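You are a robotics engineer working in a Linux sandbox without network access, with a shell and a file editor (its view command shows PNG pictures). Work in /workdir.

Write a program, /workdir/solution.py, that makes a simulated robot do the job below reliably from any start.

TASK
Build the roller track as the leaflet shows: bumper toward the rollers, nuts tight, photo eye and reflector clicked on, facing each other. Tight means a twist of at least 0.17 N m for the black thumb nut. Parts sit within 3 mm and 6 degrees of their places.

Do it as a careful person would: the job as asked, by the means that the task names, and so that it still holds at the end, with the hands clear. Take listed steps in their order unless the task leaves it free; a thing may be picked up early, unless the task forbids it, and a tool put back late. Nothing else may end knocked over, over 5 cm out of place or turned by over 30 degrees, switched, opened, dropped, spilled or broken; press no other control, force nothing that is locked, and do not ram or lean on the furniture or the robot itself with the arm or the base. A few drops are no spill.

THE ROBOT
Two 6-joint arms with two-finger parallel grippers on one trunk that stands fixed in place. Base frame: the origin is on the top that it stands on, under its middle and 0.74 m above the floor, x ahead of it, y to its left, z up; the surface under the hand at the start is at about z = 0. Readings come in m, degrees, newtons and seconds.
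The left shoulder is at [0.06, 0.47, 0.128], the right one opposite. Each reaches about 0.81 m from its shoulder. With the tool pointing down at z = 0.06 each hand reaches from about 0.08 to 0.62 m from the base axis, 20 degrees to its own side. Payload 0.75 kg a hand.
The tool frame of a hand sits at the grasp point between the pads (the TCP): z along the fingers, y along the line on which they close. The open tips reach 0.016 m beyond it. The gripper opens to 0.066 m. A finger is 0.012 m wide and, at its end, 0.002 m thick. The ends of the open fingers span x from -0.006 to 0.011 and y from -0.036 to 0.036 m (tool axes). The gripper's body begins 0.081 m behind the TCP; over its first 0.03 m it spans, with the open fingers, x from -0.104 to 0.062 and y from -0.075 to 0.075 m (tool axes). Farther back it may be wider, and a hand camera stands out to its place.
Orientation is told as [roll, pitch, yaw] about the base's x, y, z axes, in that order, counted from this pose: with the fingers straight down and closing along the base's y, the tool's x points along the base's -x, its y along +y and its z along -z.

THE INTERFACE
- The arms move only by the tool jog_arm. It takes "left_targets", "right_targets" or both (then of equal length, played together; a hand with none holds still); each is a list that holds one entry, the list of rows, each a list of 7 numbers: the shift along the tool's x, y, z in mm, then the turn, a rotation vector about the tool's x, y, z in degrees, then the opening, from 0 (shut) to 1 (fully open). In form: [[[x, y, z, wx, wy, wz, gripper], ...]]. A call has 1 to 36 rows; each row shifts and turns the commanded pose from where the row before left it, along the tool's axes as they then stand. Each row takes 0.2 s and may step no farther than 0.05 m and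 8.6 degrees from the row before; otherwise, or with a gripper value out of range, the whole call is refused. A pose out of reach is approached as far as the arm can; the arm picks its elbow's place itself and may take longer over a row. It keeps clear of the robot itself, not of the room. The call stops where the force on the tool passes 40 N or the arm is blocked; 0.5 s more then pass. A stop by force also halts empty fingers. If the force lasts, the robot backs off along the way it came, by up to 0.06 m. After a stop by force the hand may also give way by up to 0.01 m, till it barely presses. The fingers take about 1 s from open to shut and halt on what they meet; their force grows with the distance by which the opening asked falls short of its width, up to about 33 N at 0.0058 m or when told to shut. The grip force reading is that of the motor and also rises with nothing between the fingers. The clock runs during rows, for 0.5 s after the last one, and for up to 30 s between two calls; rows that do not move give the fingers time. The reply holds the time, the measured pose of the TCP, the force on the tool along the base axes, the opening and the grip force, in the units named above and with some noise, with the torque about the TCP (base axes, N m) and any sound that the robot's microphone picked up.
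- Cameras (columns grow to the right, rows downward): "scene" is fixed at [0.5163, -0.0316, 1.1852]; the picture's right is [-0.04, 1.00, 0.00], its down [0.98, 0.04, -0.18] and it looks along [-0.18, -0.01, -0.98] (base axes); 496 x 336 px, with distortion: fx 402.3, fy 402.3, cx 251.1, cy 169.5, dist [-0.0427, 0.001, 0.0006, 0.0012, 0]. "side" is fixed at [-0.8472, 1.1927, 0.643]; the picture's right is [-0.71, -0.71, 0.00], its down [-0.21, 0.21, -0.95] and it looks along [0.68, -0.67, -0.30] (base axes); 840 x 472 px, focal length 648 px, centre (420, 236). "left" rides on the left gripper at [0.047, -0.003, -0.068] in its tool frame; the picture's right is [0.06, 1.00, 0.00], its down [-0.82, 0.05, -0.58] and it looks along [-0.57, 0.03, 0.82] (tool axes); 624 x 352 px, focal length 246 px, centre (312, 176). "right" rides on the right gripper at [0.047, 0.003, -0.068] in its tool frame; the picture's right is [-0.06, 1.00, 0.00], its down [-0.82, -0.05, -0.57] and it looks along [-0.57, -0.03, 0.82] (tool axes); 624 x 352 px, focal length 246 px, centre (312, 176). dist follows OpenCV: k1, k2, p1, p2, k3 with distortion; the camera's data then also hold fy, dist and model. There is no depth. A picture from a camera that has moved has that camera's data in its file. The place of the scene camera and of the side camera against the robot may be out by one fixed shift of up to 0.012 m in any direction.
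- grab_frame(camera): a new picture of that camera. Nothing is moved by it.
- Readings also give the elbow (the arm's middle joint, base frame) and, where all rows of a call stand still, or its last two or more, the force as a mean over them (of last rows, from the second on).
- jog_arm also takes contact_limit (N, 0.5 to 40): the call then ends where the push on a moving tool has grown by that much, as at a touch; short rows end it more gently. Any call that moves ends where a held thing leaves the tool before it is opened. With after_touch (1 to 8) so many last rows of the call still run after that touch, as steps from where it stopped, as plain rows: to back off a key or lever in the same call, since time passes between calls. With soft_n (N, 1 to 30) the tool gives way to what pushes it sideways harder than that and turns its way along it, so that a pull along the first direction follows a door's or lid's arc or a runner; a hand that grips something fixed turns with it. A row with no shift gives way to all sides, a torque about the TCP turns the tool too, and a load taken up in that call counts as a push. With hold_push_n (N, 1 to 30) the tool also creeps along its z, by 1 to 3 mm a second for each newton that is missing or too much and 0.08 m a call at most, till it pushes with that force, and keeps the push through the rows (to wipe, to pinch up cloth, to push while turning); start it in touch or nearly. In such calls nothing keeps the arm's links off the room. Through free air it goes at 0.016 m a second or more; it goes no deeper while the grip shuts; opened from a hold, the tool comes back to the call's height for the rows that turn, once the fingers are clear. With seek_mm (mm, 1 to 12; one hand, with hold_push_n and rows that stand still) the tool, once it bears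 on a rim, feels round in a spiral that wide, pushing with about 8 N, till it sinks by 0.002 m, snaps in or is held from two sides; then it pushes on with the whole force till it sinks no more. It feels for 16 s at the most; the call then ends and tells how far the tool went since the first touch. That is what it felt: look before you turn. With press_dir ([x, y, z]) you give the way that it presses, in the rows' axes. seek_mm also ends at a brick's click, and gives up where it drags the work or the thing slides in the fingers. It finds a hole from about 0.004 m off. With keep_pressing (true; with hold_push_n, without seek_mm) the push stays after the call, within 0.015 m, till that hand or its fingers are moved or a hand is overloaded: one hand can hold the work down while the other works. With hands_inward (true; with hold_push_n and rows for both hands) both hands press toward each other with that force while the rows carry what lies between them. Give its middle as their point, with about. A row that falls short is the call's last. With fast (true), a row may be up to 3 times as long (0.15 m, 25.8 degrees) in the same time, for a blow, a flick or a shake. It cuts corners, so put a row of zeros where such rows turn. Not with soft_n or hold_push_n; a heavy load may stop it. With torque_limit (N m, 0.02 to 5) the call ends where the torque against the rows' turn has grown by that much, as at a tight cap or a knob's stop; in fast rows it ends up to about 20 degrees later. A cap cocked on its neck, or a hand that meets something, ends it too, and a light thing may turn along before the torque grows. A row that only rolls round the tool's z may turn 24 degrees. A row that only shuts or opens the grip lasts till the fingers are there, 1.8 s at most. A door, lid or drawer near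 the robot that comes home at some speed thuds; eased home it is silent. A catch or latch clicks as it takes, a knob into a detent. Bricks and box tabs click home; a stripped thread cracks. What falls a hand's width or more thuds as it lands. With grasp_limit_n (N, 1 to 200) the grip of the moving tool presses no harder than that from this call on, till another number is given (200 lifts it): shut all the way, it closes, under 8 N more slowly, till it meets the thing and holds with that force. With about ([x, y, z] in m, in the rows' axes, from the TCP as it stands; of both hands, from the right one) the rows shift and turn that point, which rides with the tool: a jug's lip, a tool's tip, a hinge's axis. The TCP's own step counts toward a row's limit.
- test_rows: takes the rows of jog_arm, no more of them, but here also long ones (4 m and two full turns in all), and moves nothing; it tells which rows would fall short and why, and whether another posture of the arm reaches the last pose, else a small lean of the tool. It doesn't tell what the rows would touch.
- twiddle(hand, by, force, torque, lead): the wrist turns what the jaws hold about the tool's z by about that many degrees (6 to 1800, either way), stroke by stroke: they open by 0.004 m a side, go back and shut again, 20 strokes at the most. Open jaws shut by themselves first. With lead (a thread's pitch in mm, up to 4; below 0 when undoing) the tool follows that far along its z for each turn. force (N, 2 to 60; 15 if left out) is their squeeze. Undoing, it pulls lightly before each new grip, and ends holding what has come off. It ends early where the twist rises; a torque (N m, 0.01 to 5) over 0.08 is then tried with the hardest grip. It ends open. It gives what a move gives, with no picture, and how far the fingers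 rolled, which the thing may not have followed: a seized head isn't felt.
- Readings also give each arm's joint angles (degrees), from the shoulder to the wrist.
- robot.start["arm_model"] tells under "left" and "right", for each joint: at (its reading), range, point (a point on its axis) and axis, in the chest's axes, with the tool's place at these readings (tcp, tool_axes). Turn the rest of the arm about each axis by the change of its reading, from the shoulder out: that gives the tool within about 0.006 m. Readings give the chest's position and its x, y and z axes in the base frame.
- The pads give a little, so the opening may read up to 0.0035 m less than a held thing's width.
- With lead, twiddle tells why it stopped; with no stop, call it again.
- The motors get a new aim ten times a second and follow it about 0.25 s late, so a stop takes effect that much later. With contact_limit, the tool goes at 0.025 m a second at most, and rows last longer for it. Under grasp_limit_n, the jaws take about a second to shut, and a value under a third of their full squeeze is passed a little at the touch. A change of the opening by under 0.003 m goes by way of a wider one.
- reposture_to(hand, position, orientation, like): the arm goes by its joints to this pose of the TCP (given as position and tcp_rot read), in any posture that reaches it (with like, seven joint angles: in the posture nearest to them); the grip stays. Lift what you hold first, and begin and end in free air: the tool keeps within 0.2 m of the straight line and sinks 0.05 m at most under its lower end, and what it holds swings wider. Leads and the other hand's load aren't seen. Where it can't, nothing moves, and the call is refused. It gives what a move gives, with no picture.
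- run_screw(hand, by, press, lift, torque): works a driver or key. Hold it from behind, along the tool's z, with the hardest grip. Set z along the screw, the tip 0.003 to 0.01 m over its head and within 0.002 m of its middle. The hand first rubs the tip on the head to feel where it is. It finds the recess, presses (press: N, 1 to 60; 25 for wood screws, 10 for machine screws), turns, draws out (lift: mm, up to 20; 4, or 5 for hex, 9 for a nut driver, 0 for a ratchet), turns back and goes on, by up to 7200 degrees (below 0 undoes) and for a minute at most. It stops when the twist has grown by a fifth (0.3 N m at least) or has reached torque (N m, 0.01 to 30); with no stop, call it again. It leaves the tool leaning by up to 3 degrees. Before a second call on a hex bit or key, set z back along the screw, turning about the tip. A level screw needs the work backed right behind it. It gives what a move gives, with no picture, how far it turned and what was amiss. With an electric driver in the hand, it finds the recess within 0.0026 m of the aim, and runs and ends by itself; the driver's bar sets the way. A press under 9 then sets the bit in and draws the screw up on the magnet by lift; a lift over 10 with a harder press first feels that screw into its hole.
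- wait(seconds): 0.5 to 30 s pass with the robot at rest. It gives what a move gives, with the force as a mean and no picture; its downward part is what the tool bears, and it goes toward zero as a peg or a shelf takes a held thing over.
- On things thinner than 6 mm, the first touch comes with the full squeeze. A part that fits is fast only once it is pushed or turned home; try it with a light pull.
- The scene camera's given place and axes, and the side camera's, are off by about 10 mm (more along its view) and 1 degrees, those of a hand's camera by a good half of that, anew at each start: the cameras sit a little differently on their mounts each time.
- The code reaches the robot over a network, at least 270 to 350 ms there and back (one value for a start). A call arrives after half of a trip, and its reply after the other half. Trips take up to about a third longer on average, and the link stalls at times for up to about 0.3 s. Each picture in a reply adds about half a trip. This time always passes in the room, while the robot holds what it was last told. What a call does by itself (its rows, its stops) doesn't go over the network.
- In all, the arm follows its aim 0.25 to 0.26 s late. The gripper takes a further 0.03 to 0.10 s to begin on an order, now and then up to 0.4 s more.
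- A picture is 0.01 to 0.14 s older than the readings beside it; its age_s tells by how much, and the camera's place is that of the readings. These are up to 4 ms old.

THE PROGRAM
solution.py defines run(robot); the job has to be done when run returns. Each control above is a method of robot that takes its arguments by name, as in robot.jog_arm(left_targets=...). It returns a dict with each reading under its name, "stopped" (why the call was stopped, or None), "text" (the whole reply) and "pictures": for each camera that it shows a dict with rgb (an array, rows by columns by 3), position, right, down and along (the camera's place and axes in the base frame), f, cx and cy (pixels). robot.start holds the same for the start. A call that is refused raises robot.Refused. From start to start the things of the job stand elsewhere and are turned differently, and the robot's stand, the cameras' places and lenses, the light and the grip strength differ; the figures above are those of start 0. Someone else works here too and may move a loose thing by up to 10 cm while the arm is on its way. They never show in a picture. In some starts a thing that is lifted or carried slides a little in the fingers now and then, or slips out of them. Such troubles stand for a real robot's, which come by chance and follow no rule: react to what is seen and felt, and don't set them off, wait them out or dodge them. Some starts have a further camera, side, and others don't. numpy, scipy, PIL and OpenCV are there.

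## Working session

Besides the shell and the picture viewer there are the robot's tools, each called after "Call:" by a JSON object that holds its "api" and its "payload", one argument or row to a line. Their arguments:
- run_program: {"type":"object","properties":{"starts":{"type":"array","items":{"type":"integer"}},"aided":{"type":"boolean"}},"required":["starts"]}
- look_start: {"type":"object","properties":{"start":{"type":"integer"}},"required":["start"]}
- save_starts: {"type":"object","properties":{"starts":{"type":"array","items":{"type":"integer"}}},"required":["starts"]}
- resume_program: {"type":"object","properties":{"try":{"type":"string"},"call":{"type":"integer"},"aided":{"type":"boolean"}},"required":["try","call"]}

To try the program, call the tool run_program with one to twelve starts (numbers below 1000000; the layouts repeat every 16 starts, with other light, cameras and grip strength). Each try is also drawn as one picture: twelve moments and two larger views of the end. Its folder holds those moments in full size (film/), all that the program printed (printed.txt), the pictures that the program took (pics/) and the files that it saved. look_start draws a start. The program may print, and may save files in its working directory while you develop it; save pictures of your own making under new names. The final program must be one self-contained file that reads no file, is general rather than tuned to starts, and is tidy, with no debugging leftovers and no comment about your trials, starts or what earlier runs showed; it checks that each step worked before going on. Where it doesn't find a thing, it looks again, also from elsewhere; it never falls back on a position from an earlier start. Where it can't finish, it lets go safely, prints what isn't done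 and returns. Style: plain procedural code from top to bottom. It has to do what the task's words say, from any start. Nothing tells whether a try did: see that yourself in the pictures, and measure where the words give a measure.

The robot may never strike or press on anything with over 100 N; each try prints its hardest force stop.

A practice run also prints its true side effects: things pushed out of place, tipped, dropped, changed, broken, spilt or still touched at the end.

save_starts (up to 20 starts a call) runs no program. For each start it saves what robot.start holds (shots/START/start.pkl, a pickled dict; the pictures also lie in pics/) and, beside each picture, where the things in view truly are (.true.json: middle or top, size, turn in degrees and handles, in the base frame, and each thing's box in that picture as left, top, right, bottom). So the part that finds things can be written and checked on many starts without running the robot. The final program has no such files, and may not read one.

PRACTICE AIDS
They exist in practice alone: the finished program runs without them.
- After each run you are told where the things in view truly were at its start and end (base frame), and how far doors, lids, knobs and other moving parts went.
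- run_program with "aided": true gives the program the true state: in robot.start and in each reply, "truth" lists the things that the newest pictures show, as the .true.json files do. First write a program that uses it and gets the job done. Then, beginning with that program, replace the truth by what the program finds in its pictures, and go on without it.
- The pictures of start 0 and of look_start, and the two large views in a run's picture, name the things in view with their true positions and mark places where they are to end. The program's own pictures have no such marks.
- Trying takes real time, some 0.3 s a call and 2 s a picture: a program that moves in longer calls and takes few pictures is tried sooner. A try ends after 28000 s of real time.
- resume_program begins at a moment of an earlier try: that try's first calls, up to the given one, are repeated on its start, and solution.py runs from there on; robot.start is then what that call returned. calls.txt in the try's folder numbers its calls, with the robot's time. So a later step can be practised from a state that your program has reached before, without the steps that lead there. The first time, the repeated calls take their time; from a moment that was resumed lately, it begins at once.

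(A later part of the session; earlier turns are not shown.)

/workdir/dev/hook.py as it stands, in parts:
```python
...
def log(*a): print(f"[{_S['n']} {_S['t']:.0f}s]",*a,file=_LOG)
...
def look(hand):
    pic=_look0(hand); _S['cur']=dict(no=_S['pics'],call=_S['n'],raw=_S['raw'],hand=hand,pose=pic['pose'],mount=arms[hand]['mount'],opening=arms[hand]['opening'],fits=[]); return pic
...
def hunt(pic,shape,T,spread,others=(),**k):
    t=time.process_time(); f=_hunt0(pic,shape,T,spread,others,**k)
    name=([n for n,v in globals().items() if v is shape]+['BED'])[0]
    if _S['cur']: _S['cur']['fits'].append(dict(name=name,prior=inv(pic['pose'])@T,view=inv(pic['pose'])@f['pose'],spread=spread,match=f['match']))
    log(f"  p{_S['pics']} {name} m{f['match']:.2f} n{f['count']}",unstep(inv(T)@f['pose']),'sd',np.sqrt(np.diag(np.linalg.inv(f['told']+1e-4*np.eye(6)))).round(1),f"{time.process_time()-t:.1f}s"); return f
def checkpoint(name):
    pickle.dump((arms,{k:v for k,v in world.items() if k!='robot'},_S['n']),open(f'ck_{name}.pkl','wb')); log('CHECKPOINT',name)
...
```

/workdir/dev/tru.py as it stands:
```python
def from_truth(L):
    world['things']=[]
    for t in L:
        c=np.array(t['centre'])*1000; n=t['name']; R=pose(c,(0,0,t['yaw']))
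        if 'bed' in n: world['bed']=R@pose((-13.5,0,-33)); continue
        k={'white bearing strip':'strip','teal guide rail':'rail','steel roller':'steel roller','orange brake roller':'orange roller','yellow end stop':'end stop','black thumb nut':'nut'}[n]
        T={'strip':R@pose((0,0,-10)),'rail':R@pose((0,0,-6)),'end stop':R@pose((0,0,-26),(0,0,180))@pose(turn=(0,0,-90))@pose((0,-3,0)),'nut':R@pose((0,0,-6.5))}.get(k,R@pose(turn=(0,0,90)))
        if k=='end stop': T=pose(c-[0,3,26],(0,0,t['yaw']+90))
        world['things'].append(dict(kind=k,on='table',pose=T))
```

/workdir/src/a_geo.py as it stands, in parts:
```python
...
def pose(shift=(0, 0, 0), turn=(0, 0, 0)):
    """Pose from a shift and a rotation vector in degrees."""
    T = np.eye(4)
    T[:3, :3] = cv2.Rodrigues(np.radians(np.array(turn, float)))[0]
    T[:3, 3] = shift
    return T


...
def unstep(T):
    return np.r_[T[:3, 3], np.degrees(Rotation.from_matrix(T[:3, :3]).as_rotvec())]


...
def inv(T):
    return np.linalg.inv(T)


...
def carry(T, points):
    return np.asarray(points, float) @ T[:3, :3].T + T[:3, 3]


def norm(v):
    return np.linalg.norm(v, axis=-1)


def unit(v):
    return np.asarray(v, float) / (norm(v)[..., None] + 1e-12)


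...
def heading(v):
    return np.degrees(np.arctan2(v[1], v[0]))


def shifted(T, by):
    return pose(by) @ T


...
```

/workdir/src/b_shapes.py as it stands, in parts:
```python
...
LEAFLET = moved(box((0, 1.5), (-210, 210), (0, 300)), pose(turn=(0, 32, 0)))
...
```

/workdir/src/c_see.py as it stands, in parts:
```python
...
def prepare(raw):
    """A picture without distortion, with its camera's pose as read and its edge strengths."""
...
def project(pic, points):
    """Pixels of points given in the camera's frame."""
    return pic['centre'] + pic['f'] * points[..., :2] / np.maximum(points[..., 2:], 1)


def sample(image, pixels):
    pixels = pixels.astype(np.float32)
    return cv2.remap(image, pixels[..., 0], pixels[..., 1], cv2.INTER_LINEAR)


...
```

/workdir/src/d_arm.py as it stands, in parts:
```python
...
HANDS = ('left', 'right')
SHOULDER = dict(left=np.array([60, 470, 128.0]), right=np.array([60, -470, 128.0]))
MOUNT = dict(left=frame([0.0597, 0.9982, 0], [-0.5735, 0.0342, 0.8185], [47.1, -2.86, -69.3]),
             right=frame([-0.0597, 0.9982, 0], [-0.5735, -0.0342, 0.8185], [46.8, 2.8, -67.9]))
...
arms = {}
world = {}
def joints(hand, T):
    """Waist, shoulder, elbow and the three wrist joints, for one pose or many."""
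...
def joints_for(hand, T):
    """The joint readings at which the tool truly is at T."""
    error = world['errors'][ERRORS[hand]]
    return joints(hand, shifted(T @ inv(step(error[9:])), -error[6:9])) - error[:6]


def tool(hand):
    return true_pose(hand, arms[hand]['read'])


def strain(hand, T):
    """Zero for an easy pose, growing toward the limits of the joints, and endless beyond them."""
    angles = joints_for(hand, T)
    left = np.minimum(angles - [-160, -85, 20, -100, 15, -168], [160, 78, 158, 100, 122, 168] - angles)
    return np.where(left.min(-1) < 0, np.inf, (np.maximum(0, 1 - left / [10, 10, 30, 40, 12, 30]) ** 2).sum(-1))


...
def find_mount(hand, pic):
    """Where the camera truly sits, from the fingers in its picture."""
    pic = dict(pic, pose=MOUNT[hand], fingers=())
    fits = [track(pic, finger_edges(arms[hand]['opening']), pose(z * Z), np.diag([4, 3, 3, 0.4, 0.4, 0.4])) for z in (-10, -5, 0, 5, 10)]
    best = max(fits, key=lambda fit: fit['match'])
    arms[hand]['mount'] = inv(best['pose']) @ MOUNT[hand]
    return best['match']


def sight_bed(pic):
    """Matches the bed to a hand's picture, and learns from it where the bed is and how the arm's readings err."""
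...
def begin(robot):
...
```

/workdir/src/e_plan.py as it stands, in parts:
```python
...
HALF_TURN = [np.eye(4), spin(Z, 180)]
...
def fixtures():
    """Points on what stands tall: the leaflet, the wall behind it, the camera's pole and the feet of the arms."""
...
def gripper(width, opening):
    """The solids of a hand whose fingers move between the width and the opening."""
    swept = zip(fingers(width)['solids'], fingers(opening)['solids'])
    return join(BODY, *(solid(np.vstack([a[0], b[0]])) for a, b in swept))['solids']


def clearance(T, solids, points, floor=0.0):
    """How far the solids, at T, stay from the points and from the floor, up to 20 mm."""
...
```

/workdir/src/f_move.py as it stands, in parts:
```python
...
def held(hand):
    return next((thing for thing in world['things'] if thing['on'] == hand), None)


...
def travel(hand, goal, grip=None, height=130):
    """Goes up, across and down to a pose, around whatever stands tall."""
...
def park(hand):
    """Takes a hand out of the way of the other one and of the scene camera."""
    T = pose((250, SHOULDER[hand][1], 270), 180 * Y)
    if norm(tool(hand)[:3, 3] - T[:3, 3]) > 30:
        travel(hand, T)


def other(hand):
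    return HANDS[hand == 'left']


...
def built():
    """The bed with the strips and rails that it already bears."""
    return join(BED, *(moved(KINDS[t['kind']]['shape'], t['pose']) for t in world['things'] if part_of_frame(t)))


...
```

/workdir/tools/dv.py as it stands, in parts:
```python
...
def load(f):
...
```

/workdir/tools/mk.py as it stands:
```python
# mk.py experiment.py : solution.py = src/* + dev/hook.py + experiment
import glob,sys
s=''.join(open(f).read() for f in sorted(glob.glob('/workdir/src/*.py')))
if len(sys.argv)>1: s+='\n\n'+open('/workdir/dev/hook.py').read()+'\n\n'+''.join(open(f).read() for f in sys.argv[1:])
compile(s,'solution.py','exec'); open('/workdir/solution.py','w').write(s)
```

View /workdir/v/a.png

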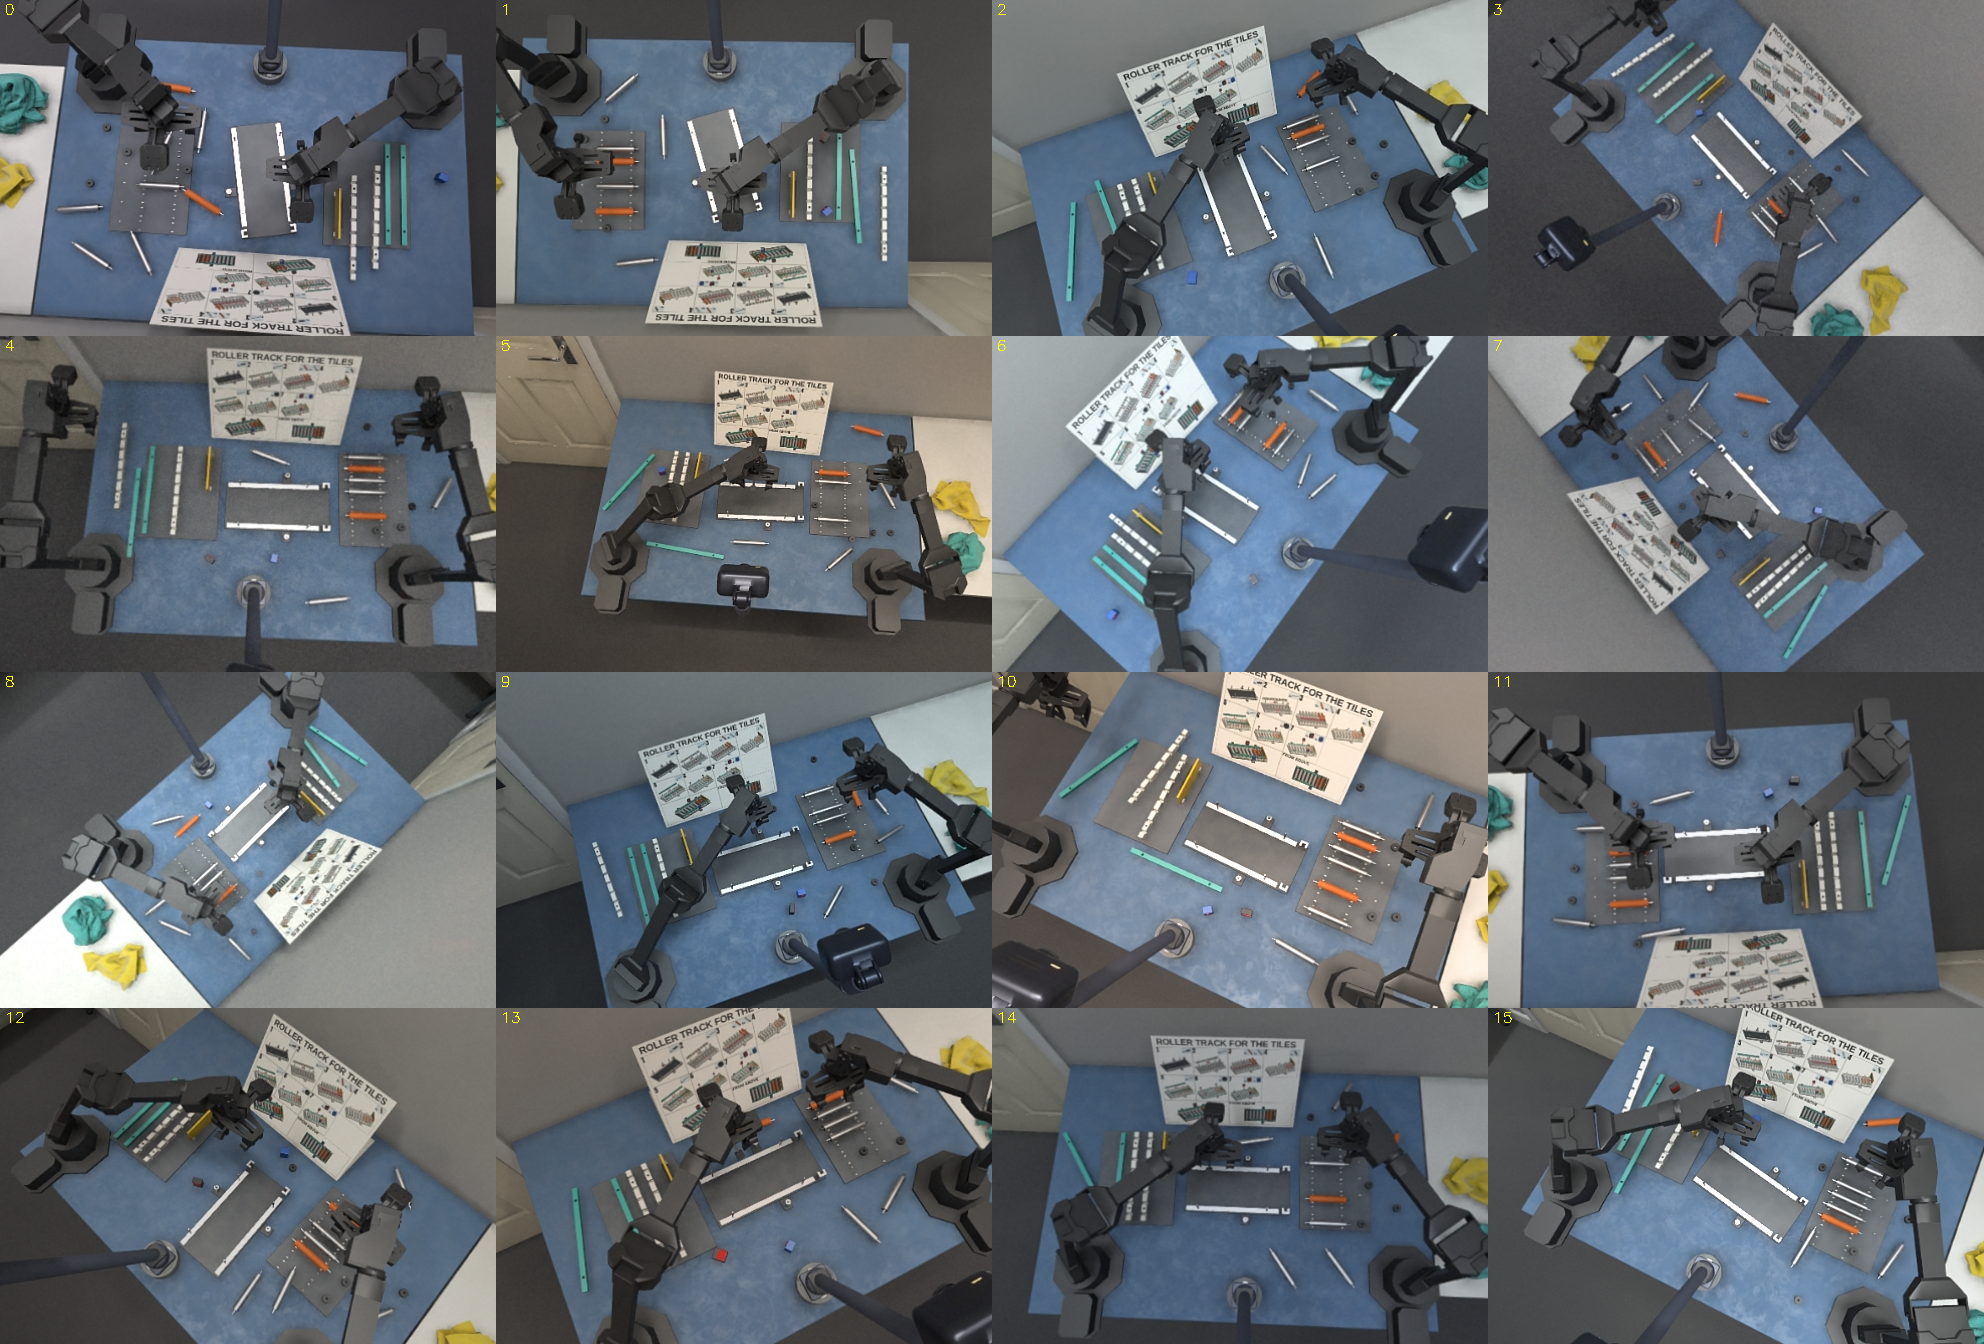

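```bash
cd /workdir; cat > src/g_find.py <<'E'


# ---------------------------------------------------------------- finding things

def on_plane(pic, pixels, height):
    """Where the rays through these pixels meet a level plane."""
    rays = np.c_[(pixels - pic['centre']) / pic['f'], np.ones(len(pixels))] @ pic['pose'][:3, :3].T
    eye = pic['pose'][:3, 3]
    return eye + rays * (height - eye[2]) / np.minimum(rays[:, 2:], -0.05)


def patches(pic, value, levels, height):
    """The patches in which a value passes each level, as seen on a level plane: pose (x along the patch), length and width."""
    for level in levels:
        for contour in cv2.findContours((value > level).astype(np.uint8), cv2.RETR_LIST, cv2.CHAIN_APPROX_SIMPLE)[0]:
            if cv2.contourArea(contour, True) < -4:
                (x, y), (a, b), turn = cv2.minAreaRect(on_plane(pic, contour[:, 0], height)[:, :2].astype(np.float32))
                if -80 < x < 720 and abs(y) < 680:
                    yield pose((x, y, height), (turn + 90 * (b > a)) * Z), max(a, b), min(a, b)


def level(T):
    return pose(T[:3, 3] * [1, 1, 0], heading(T[:3, 0]) * Z)


def spot_bed(pic):
    """Poses of the bed that suit a picture, best first. Its two long sides are bright."""
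    bright = cv2.GaussianBlur(pic['rgb'][..., 1].astype(np.float32), (0, 0), 0.7)
    lines = np.array([[(x, y, 18) for x in range(-135, 136, 10)] for y in (-65, 65, -40, 40, -88, 88)])
    guesses = []
    for T, length, width in patches(pic, bright, np.percentile(bright, 99.7) * np.array([0.55, 0.7, 0.85]), 18):
        if 100 < length < 380 and width < 60:
            for x in np.arange(-10, 11) * 10:
                for y in (-65, 65):
                    guess = T @ pose((x, y, -18))
                    shades = sample(bright, project(pic, carry(inv(pic['pose']) @ guess, lines))).mean(1)
                    guesses.append((shades[:2].min() + shades[:2].mean() - 2 * shades[2:].max(), guess))
    chosen = []
    for _, guess in sorted(guesses, key=lambda pair: -pair[0]):
        if len(chosen) < 3 and all(norm(guess[:3, 3] - T[:3, 3]) > 35 for T in chosen):
            chosen.append(guess)
    fits = [hunt(pic, built(), T @ flip, np.diag([12, 5, 10, 1, 1, 2])) for T in chosen for flip in HALF_TURN]
    return sorted(fits, key=lambda fit: -fit['match'])


def spot_leaflet(pic):
    fits = [hunt(pic, LEAFLET, pose((x, y, 0)), np.diag([20, 30, 5, 1, 1, 2])) for x in (440, 480, 520, 560, 600) for y in (-45, 45)]
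    return max(fits, key=lambda fit: fit['match'])


def viewpoint(hand, target, distance, shuffle=0.0):
    """An easy pose from which a hand's camera sees the target steeply and clear of the fingers, or None."""
    sight = carry(MOUNT[hand], distance * unit([0, -0.2, 1]))
    poses = np.array([pose(target, yaw * Z) @ pose(turn=(180 + pitch) * Y) @ pose(-sight)
                      for yaw in range(0, 360, 20) for pitch in (-25, -10, 5, 20, 35)])
    slant = np.degrees(np.arccos(unit((poses @ MOUNT[hand])[:, :3, 3] - target)[:, 2]))
    way = np.abs(joints_for(hand, poses) - joints(hand, arms[hand]['read'])).max(1)
    costs = strain(hand, poses) + (slant / 25) ** 2 + way / 150 + shuffle * world['dice'].random(len(poses))
    return next((poses[k] for k in np.argsort(costs) if costs[k] < 9 and clearance(poses[k], gripper(0, 66), world['fixtures']) >= 20), None)


def look_at(hand, target, distance, shuffle=0.0):
    """A picture of a place on the table, or None if this hand can't get one."""
    T = viewpoint(hand, np.array(target, float), distance, shuffle)
    if T is not None:
        park(other(hand))
        travel(hand, T, None if held(hand) else 0)
        return look(hand)
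E
cat > /tmp/s.py <<'E'
exec(open('/workdir/tools/dv.py').read())
exec(open('/workdir/dev/tru.py').read())
ims=[]
for s in range(16):
    a=prepare(pickle.load(open(f'shots/{s}/start.pkl','rb'))['pictures']['scene'])
    from_truth(json.load(open(f'shots/{s}/pics/000_scene.true.json'))['things']); world['things']=[]
    t=time.time(); F=spot_bed(a); t1=time.time()-t; L=spot_leaflet(a)
    print(s,f'{t1:.1f} {time.time()-t:.1f}',[round(f['match'],2) for f in F[:4]],unstep(inv(world['bed'])@level(F[0]['pose']))[[0,1,5]] if F else None,round(L['match'],2),unstep(L['pose']))
E
python /tmp/s.py
```

```text
0 0.2 0.8 [0.46, 0.44, 0.43, 0.39] [-7.78  1.04 -0.21] 0.78 [539.19 -30.99   3.7    0.76   1.03  -1.58]
1 0.2 0.7 [0.45, 0.44, 0.32, 0.31] [ 0.16 -9.87 -1.14] 0.82 [547.13  40.58   1.62  -0.07   0.34  -1.14]
2 0.2 0.6 [0.52, 0.51, 0.4, 0.4] [ 15.39 -10.93  -0.13] 0.84 [478.35  38.04  11.71  -0.03  -0.48  -0.22]
3 0.2 0.3 [0.58, 0.57, 0.56, 0.48] [-10.16  14.21   0.04] 0.81 [543.93 -20.53  -0.15   0.22  -0.19  -1.07]
4 0.2 0.4 [0.45, 0.45, 0.43, 0.36] [  5.47 -14.9    0.42] 0.91 [469.91 -60.91  -9.68   0.14  -0.97  -1.03]
5 0.2 0.3 [0.49, 0.48, 0.37, 0.36] [  3.61 -32.98  -0.24] 0.91 [502.88 -36.25   1.06  -0.09  -0.05  -2.32]
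6 0.2 0.6 [0.37, 0.36, 0.29, 0.25] [-13.91  -0.29  -0.14] 0.85 [530.42 -54.29   7.97  -0.01  -0.48  -1.86]
7 0.2 0.7 [0.41, 0.39, 0.38, 0.33] [  0.06 -19.44  -1.75] 0.8 [473.57 -16.61   6.24  -0.52  -0.25  -2.09]
8 0.2 0.3 [0.51, 0.5, 0.48, 0.41] [-15.01 -22.99  -1.46] 0.91 [513.96  -6.01  -1.5   -0.04  -0.64   0.01]
9 0.2 0.3 [0.52, 0.51, 0.4, 0.39] [ 18.86 -31.37  -1.68] 0.88 [503.08  31.04   7.83  -0.34  -0.06  -0.26]
10 0.2 0.7 [0.57, 0.56, 0.54, 0.41] [10.27 18.89 -0.19] 0.82 [569.83 -68.38   3.55  -0.44   0.73  -0.49]
11 0.2 0.7 [0.46, 0.45, 0.41, 0.4] [-7.97 -4.94  0.32] 0.74 [549.25   6.05  -0.51   0.     0.13   0.02]
12 0.2 0.7 [0.55, 0.55, 0.54, 0.41] [-27.3   -3.84   0.74] 0.84 [497.61   7.38   2.75  -0.18  -0.55   0.92]
13 0.2 0.7 [0.55, 0.55, 0.54, 0.42] [-5.   -6.31 -0.45] 0.84 [516.49 -38.75   2.18   0.15  -1.16  -1.01]
14 0.2 0.7 [0.45, 0.44, 0.34, 0.34] [ 1.12 10.44  1.19] 0.83 [539.38  76.14  12.49   0.12  -1.21   1.99]
15 0.2 0.7 [0.55, 0.55, 0.54, 0.41] [ 5.84 -0.17  0.86] 0.9 [536.54  -8.41  -8.63  -0.34  -1.34  -0.04]
```

```bash
cd /workdir; grep -h mount runs/01[0-3]*/log.txt; head -20 runs/013_start4/log.txt; cat > /tmp/s.py <<'E'
exec(open('/workdir/tools/dv.py').read())
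for s in range(16):
    st=pickle.load(open(f'shots/{s}/start.pkl','rb')); o=[]
    for h in HANDS:
        arms[h]=dict(opening=st[h+'_opening']*1000); m=find_mount(h,prepare(st['pictures'][h])); o+=[round(m,2),unstep(inv(MOUNT[h])@arms[h]['mount'])]
    print(s,*o)
E
python /tmp/s.py
```

```text
[4 9s] mount 0.917348339049215 [ 1.13  2.11 -6.4  -0.29 -0.4  -0.08]
[12 29s] mount 0.8846875347661327 [ 2.33  0.09  9.27 -0.44  0.16 -0.26]
[4 11s] mount 0.9172352820064136 [ 1.08  2.09 -6.41 -0.3  -0.38 -0.09]
[11 31s] mount 0.9142266738597941 [ 2.28  0.03  9.31 -0.47  0.18 -0.26]
[4 8s] mount 0.8742092679258584 [ 9.28 -3.2   0.44  0.27 -0.06 -0.1 ]
[11 29s] mount 0.9233179529741004 [ 2.86 -4.08 13.26  0.25  0.26  0.15]
[0 0s]   p0 LEAFLET m0.90 n252 [ -0.4  -60.83  -9.22   0.17  -0.96  -1.01] sd [1.1 0.7 2.1 0.6 0.3 0.4] 0.1s
[0 0s]   p0 LEAFLET m0.90 n254 [-40.28 -60.87  -9.39   0.16  -0.97  -1.02] sd [1.1 0.7 2.1 0.6 0.3 0.4] 0.0s
[0 0s]   p0 LEAFLET m0.35 n123 [-23.48 -55.99  -1.33   0.25   0.15  -0.27] sd [ 7.9  1.8 17.6  1.5  5.7  1.1] 0.0s
[4 8s] mount 0.8742092679258584 [ 9.28 -3.2   0.44  0.27 -0.06 -0.1 ]
[4 8s]   p1 BED m0.61 n818 [-6.8  -2.64 -0.07  0.05  1.32 -1.9 ] sd [0.2 0.2 0.5 0.4 0.2 0.1] 0.5s
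[6 14s]   p2 BED m0.60 n1031 [-1.9   0.84  0.58  0.07  0.42  0.01] sd [0.2 0.2 0.4 0.3 0.2 0.1] 0.1s
[8 20s]   p3 BED m0.61 n1188 [ 0.52 -0.4  -0.58 -0.15 -0.06 -0.1 ] sd [0.3 0.2 0.4 0.3 0.2 0.1] 0.1s
[11 29s] mount 0.9233179529741004 [ 2.86 -4.08 13.26  0.25  0.26  0.15]
[11 29s]   p4 BED m0.60 n595 [ 0.6  -5.16  2.88 -1.61 -1.3   0.47] sd [0.3 0.2 0.6 0.4 0.4 0.1] 0.5s
[13 34s]   p5 BED m0.58 n997 [ 0.71  0.77  1.23 -0.02 -0.42 -0.1 ] sd [0.2 0.2 0.4 0.3 0.2 0.1] 0.1s
[15 41s]   p6 BED m0.57 n1311 [ 0.11 -0.42 -0.57 -0.15  0.01  0.  ] sd [0.3 0.2 0.3 0.2 0.2 0.1] 0.1s
[16 46s] CHECKPOINT cal
[16 46s] PLAN strip left 0.8402027642582186 False [306. 251.   8.]
[18 49s]   p7 STRIP m0.68 n341 [-2.8   0.8  -0.24  0.16  0.5   0.25] sd [0.4 0.4 0.5 1.2 0.2 0.1] 0.1s
[18 49s] hold 0.0 30
[20 53s] at grip [-0.31 -0.95 -0.3   0.05  0.01 -0.29]
[21 54s] closed 13.6 14
[23 56s]   p8 STRIP m0.62 n300 [-0.24 -0.09 -0.5  -0.09 -0.39 -0.11] sd [0.2 0.3 0.2 1.  0.1 0.1] 0.1s
[23 56s] place 0.5214921706814228 30 lean 6.999553927331122
[25 63s]   p9 STRIP m0.58 n300 [ 0.09 -0.09 -0.15 -0.19  0.01  0.06] sd [0.3 0.4 0.2 1.1 0.1 0.1] 0.1s
0 0.85 [ 2.37  0.06  9.32 -0.43  0.12 -0.26] 0.89 [ 1.13  2.12 -6.43 -0.3  -0.41 -0.04]
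1 0.92 [-1.97 -4.72  1.66  0.17 -0.08 -0.03] 0.94 [ 4.27 -4.3  -4.9  -0.13  0.02  0.35]
2 0.91 [ 0.16 -4.56 -2.16  0.07  0.43 -0.39] 0.88 [-0.1  -3.12 -6.37  0.19 -0.39  0.02]
3 0.94 [-4.87  4.07 -0.93 -0.22  0.19  0.12] 0.9 [ 0.74  0.97 -5.91  0.29 -0.07 -0.08]
4 0.96 [ 2.87 -4.08 13.3   0.28  0.23  0.1 ] 0.92 [ 9.16 -3.28  0.48  0.25  0.01 -0.1 ]
5 0.9 [ 1.41  4.59 -3.06  0.02  0.03 -0.51] 0.92 [ 1.28 -0.94 -0.62 -0.25 -0.34  0.18]
6 0.85 [-5.52  0.23  1.96 -0.59  0.54 -0.23] 0.92 [ 2.71  3.62  4.42  0.22 -0.03 -0.09]
7 0.84 [ 0.48  1.47 -3.08 -0.09  0.26 -0.21] 0.89 [ -0.07   3.38 -14.52   0.36   0.37  -0.02]
8 0.93 [-2.49 -5.59  7.98 -0.58 -0.23 -0.09] 0.95 [ 1.87  0.55 -4.64  0.07 -0.4   0.2 ]
9 0.88 [ 3.28  3.19 -8.29  0.21 -0.05  0.25] 0.93 [ 3.88  1.36 -5.21 -0.44  0.07 -0.11]
10 0.93 [-2.08  4.44  0.58 -0.14  0.13 -0.07] 0.92 [ 3.99  5.32  0.09 -0.31 -0.07 -0.35]
11 0.92 [ 1.74  0.49  2.27 -0.02 -0.39  0.08] 0.89 [-3.99 -0.51  9.23  0.58 -0.43  0.2 ]
12 0.88 [-4.11 -0.34  4.44 -0.57  0.4   0.62] 0.9 [ 0.3   0.01 -8.89 -0.28 -0.4   0.21]
13 0.79 [ 3.53 -5.13  8.72  0.36  0.46  0.14] 0.85 [ 2.23 -1.37 -7.87  0.29 -0.47 -0.2 ]
14 0.89 [-2.83 -0.53  4.99  0.17  0.57 -0.41] 0.92 [ 4.69 -0.93  3.28 -0.4  -0.16  0.29]
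15 0.9 [ 0.32 -4.91 -8.37 -0.1   0.3   0.15] 0.96 [ 1.92  6.72  3.96  0.56 -0.37  0.08]
```

```bash
cd /workdir; python - <<'E'
import re
s=open('src/g_find.py').read()
i=s.index('def viewpoint')
s=s[:i]+'''def look_at(hand, target, distance, aside=0, grip=0):
    """A steep picture of a place, facing it from about this many degrees aside of the shoulder, or None if there is no room."""
    sight = carry(MOUNT[hand], distance * unit([0, -0.2, 1]))
    facing = heading(target - SHOULDER[hand]) + aside
    turns, pitches = np.mgrid[-160:161:20, -25:36:15].reshape(2, -1)
    poses = np.array([pose(target, (facing + turn) * Z) @ pose(turn=(180 + pitch) * Y) @ pose(-sight) for turn, pitch in zip(turns, pitches)])
    costs = strain(hand, poses) + ((pitches - 24) / 30) ** 2 + (turns / 70) ** 2
    for k in np.argsort(costs):
        if costs[k] < 9 and clearance(poses[k], gripper(0, 66), world['fixtures']) >= 20:
            park(other(hand))
            travel(hand, poses[k], None if held(hand) else grip)
            return look(hand)
    return None


def scene():
    return prepare(world['robot'].grab_frame(camera='scene')['pictures']['scene'])


def find_bed(hand):
    """Finds the bed in the scene picture, and then exactly in a hand's picture. Gives how far the two differ, or None."""
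    for each in HANDS:
        park(each)
    for rough in spot_bed(scene())[:3]:
        for aside in (0, 60, -60):
            pic = look_at(hand, rough['pose'][:3, 3] * [1, 1, 0], 270, aside)
            for fit in spot_bed(pic)[:1] if pic else ():
                world['bed'] = level(fit['pose'])
                world['doubt'][30:, 30:] += np.diag([15, 15, 4]) ** 2
                if fit['match'] > 0.4 and sight_bed(pic) > 0.4:
                    return world['bed'][:3, 3] - level(rough['pose'])[:3, 3]
    return None


def calibrate():
    """Learns the cameras' mounts, the places of the leaflet and the bed, and how the arms' readings err."""
    pictures = world['robot'].start['pictures']
    world['pole'] = np.array(pictures['scene']['position']) * 1000
    world['leaflet'] = level(spot_leaflet(prepare(pictures['scene']))['pose'])
    world['fixtures'] = fixtures()
    for hand in HANDS:
        if find_mount(hand, prepare(pictures[hand])) < 0.7:
            park(hand)
            find_mount(hand, look(hand))
    shift = find_bed('right')
    if shift is None:
        return False
    for hand, side in (('right', -1), ('left', 1)):
        pics = (look_at(hand, world['bed'][:3, 3] + (x, 40 * side, 0), 230, aside * side) for x, aside in ((0, 10), (50, -60), (-40, 80)))
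        if sum(sight_bed(pic) > 0.4 for pic in pics if pic) < 2:
            return False
    world['leaflet'] = shifted(world['leaflet'], shift)
    world['fixtures'] = fixtures()
    return True


def survey(aside):
    """Pictures of the whole table."""
    spots = [(290, 130), (80, 170), (200, 330), (290, 540), (380, 350), (540, 530), (550, 320), (440, 130)]
    pics = []
    for hand, side in (('left', 1), ('right', -1)):
        for x, y in spots:
            pic = look_at(hand, np.array([x, y * side, 0]), 240, aside * side)
            if pic:
                if abs(y) < 150:
                    sight_bed(pic)
                pics.append(pic)
    return pics
'''
open('src/g_find.py','w').write(s)
s=open('src/d_arm.py').read()
s=s.replace("for z in (-10, -5, 0, 5, 10)]","for z in range(-15, 16, 5)]")
open('src/d_arm.py','w').write(s)
E
cat > dev/e14.py <<'E'
@dev
def run(robot):
    begin(robot); seen={}
    _l=look
    def keep():
        for t in world.get('truth',[]): seen[(t['name'],tuple(t['centre']))]=t
    log('cal',calibrate(),unstep(world['bed']),world['errors'][:30]); keep()
    g=globals(); 
    def look2(h):
        p=_l(h); keep(); log('view',h,unstep(tool(h))[:3],joints(h,arms[h]['read'])); return p
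    g['look']=look2
    pics=survey(0)
    for h in HANDS: park(h)
    sc=robot.grab_frame(camera='scene')['pictures']['scene']; keep()
    pickle.dump(dict(pics=[{k:v for k,v in p.items() if k not in('du','dv','field')} for p in pics],scene=sc,truth=list(seen.values())),open('survey.pkl','wb'))
    checkpoint('survey')
E
cat > /tmp/s.py <<'E'
exec(open('/workdir/tools/dv.py').read())
world.update(errors=np.zeros(33),pole=np.array([500,0,1200.]),leaflet=pose((480,0,0)),things=[]); world['fixtures']=fixtures()
def park(h): pass
def travel(h,T,g): print(h,T[:3,3],joints(h,T))
def look(h): return None
print(survey(0))
E
python /tmp/s.py; python tools/mk.py dev/e14.py
```

```text
left [290.41 124.24 158.2 ] [-56.26  37.19  57.76  -0.12 105.06  -0.35]
left [ 74.72 205.84 154.1 ] [-86.77  -1.3  106.92  -0.05  79.38  -0.58]
left [201.49 324.42 158.2 ] [-45.61  -2.92 109.91  -0.21  93.01  -0.58]
left [295.62 538.69 158.2 ] [ 16.4    4.99 101.85  -0.18  93.16  -0.51]
left [383.67 345.54 158.2 ] [-20.95  23.45  78.64  -0.14  97.92  -0.39]
left [466.17 517.86 139.5 ] [ 6.68 16.45 90.05  0.09 63.5  -0.47]
left [477.66 339.12 139.5 ] [-17.43  21.64  83.07   0.08  65.29  -0.44]
left [411.16 151.93 154.1 ] [-42.16  38.75  53.84  -0.03  92.42  -0.34]
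right [ 290.47 -124.05  159.61] [ 56.27  37.2   57.46   0.12 105.34   0.36]
right [  74.64 -206.02  155.52] [ 86.79  -1.41 106.74   0.05  79.66   0.59]
right [ 201.59 -324.24  159.61] [ 45.62  -2.96 109.66   0.21  93.3    0.6 ]
right [ 295.83 -538.69  159.61] [-16.39   4.95 101.61   0.18  93.44   0.52]
right [ 383.83 -345.42  159.61] [20.96 23.43 78.39  0.14 98.19  0.4 ]
right [ 465.64 -517.73  140.83] [-6.67 16.28 90.01 -0.09 63.71  0.48]
right [ 477.13 -339.22  140.83] [17.44 21.47 83.04 -0.08 65.49  0.45]
right [ 410.99 -152.    155.52] [42.16 38.69 53.66  0.03 92.65  0.34]
[]
```

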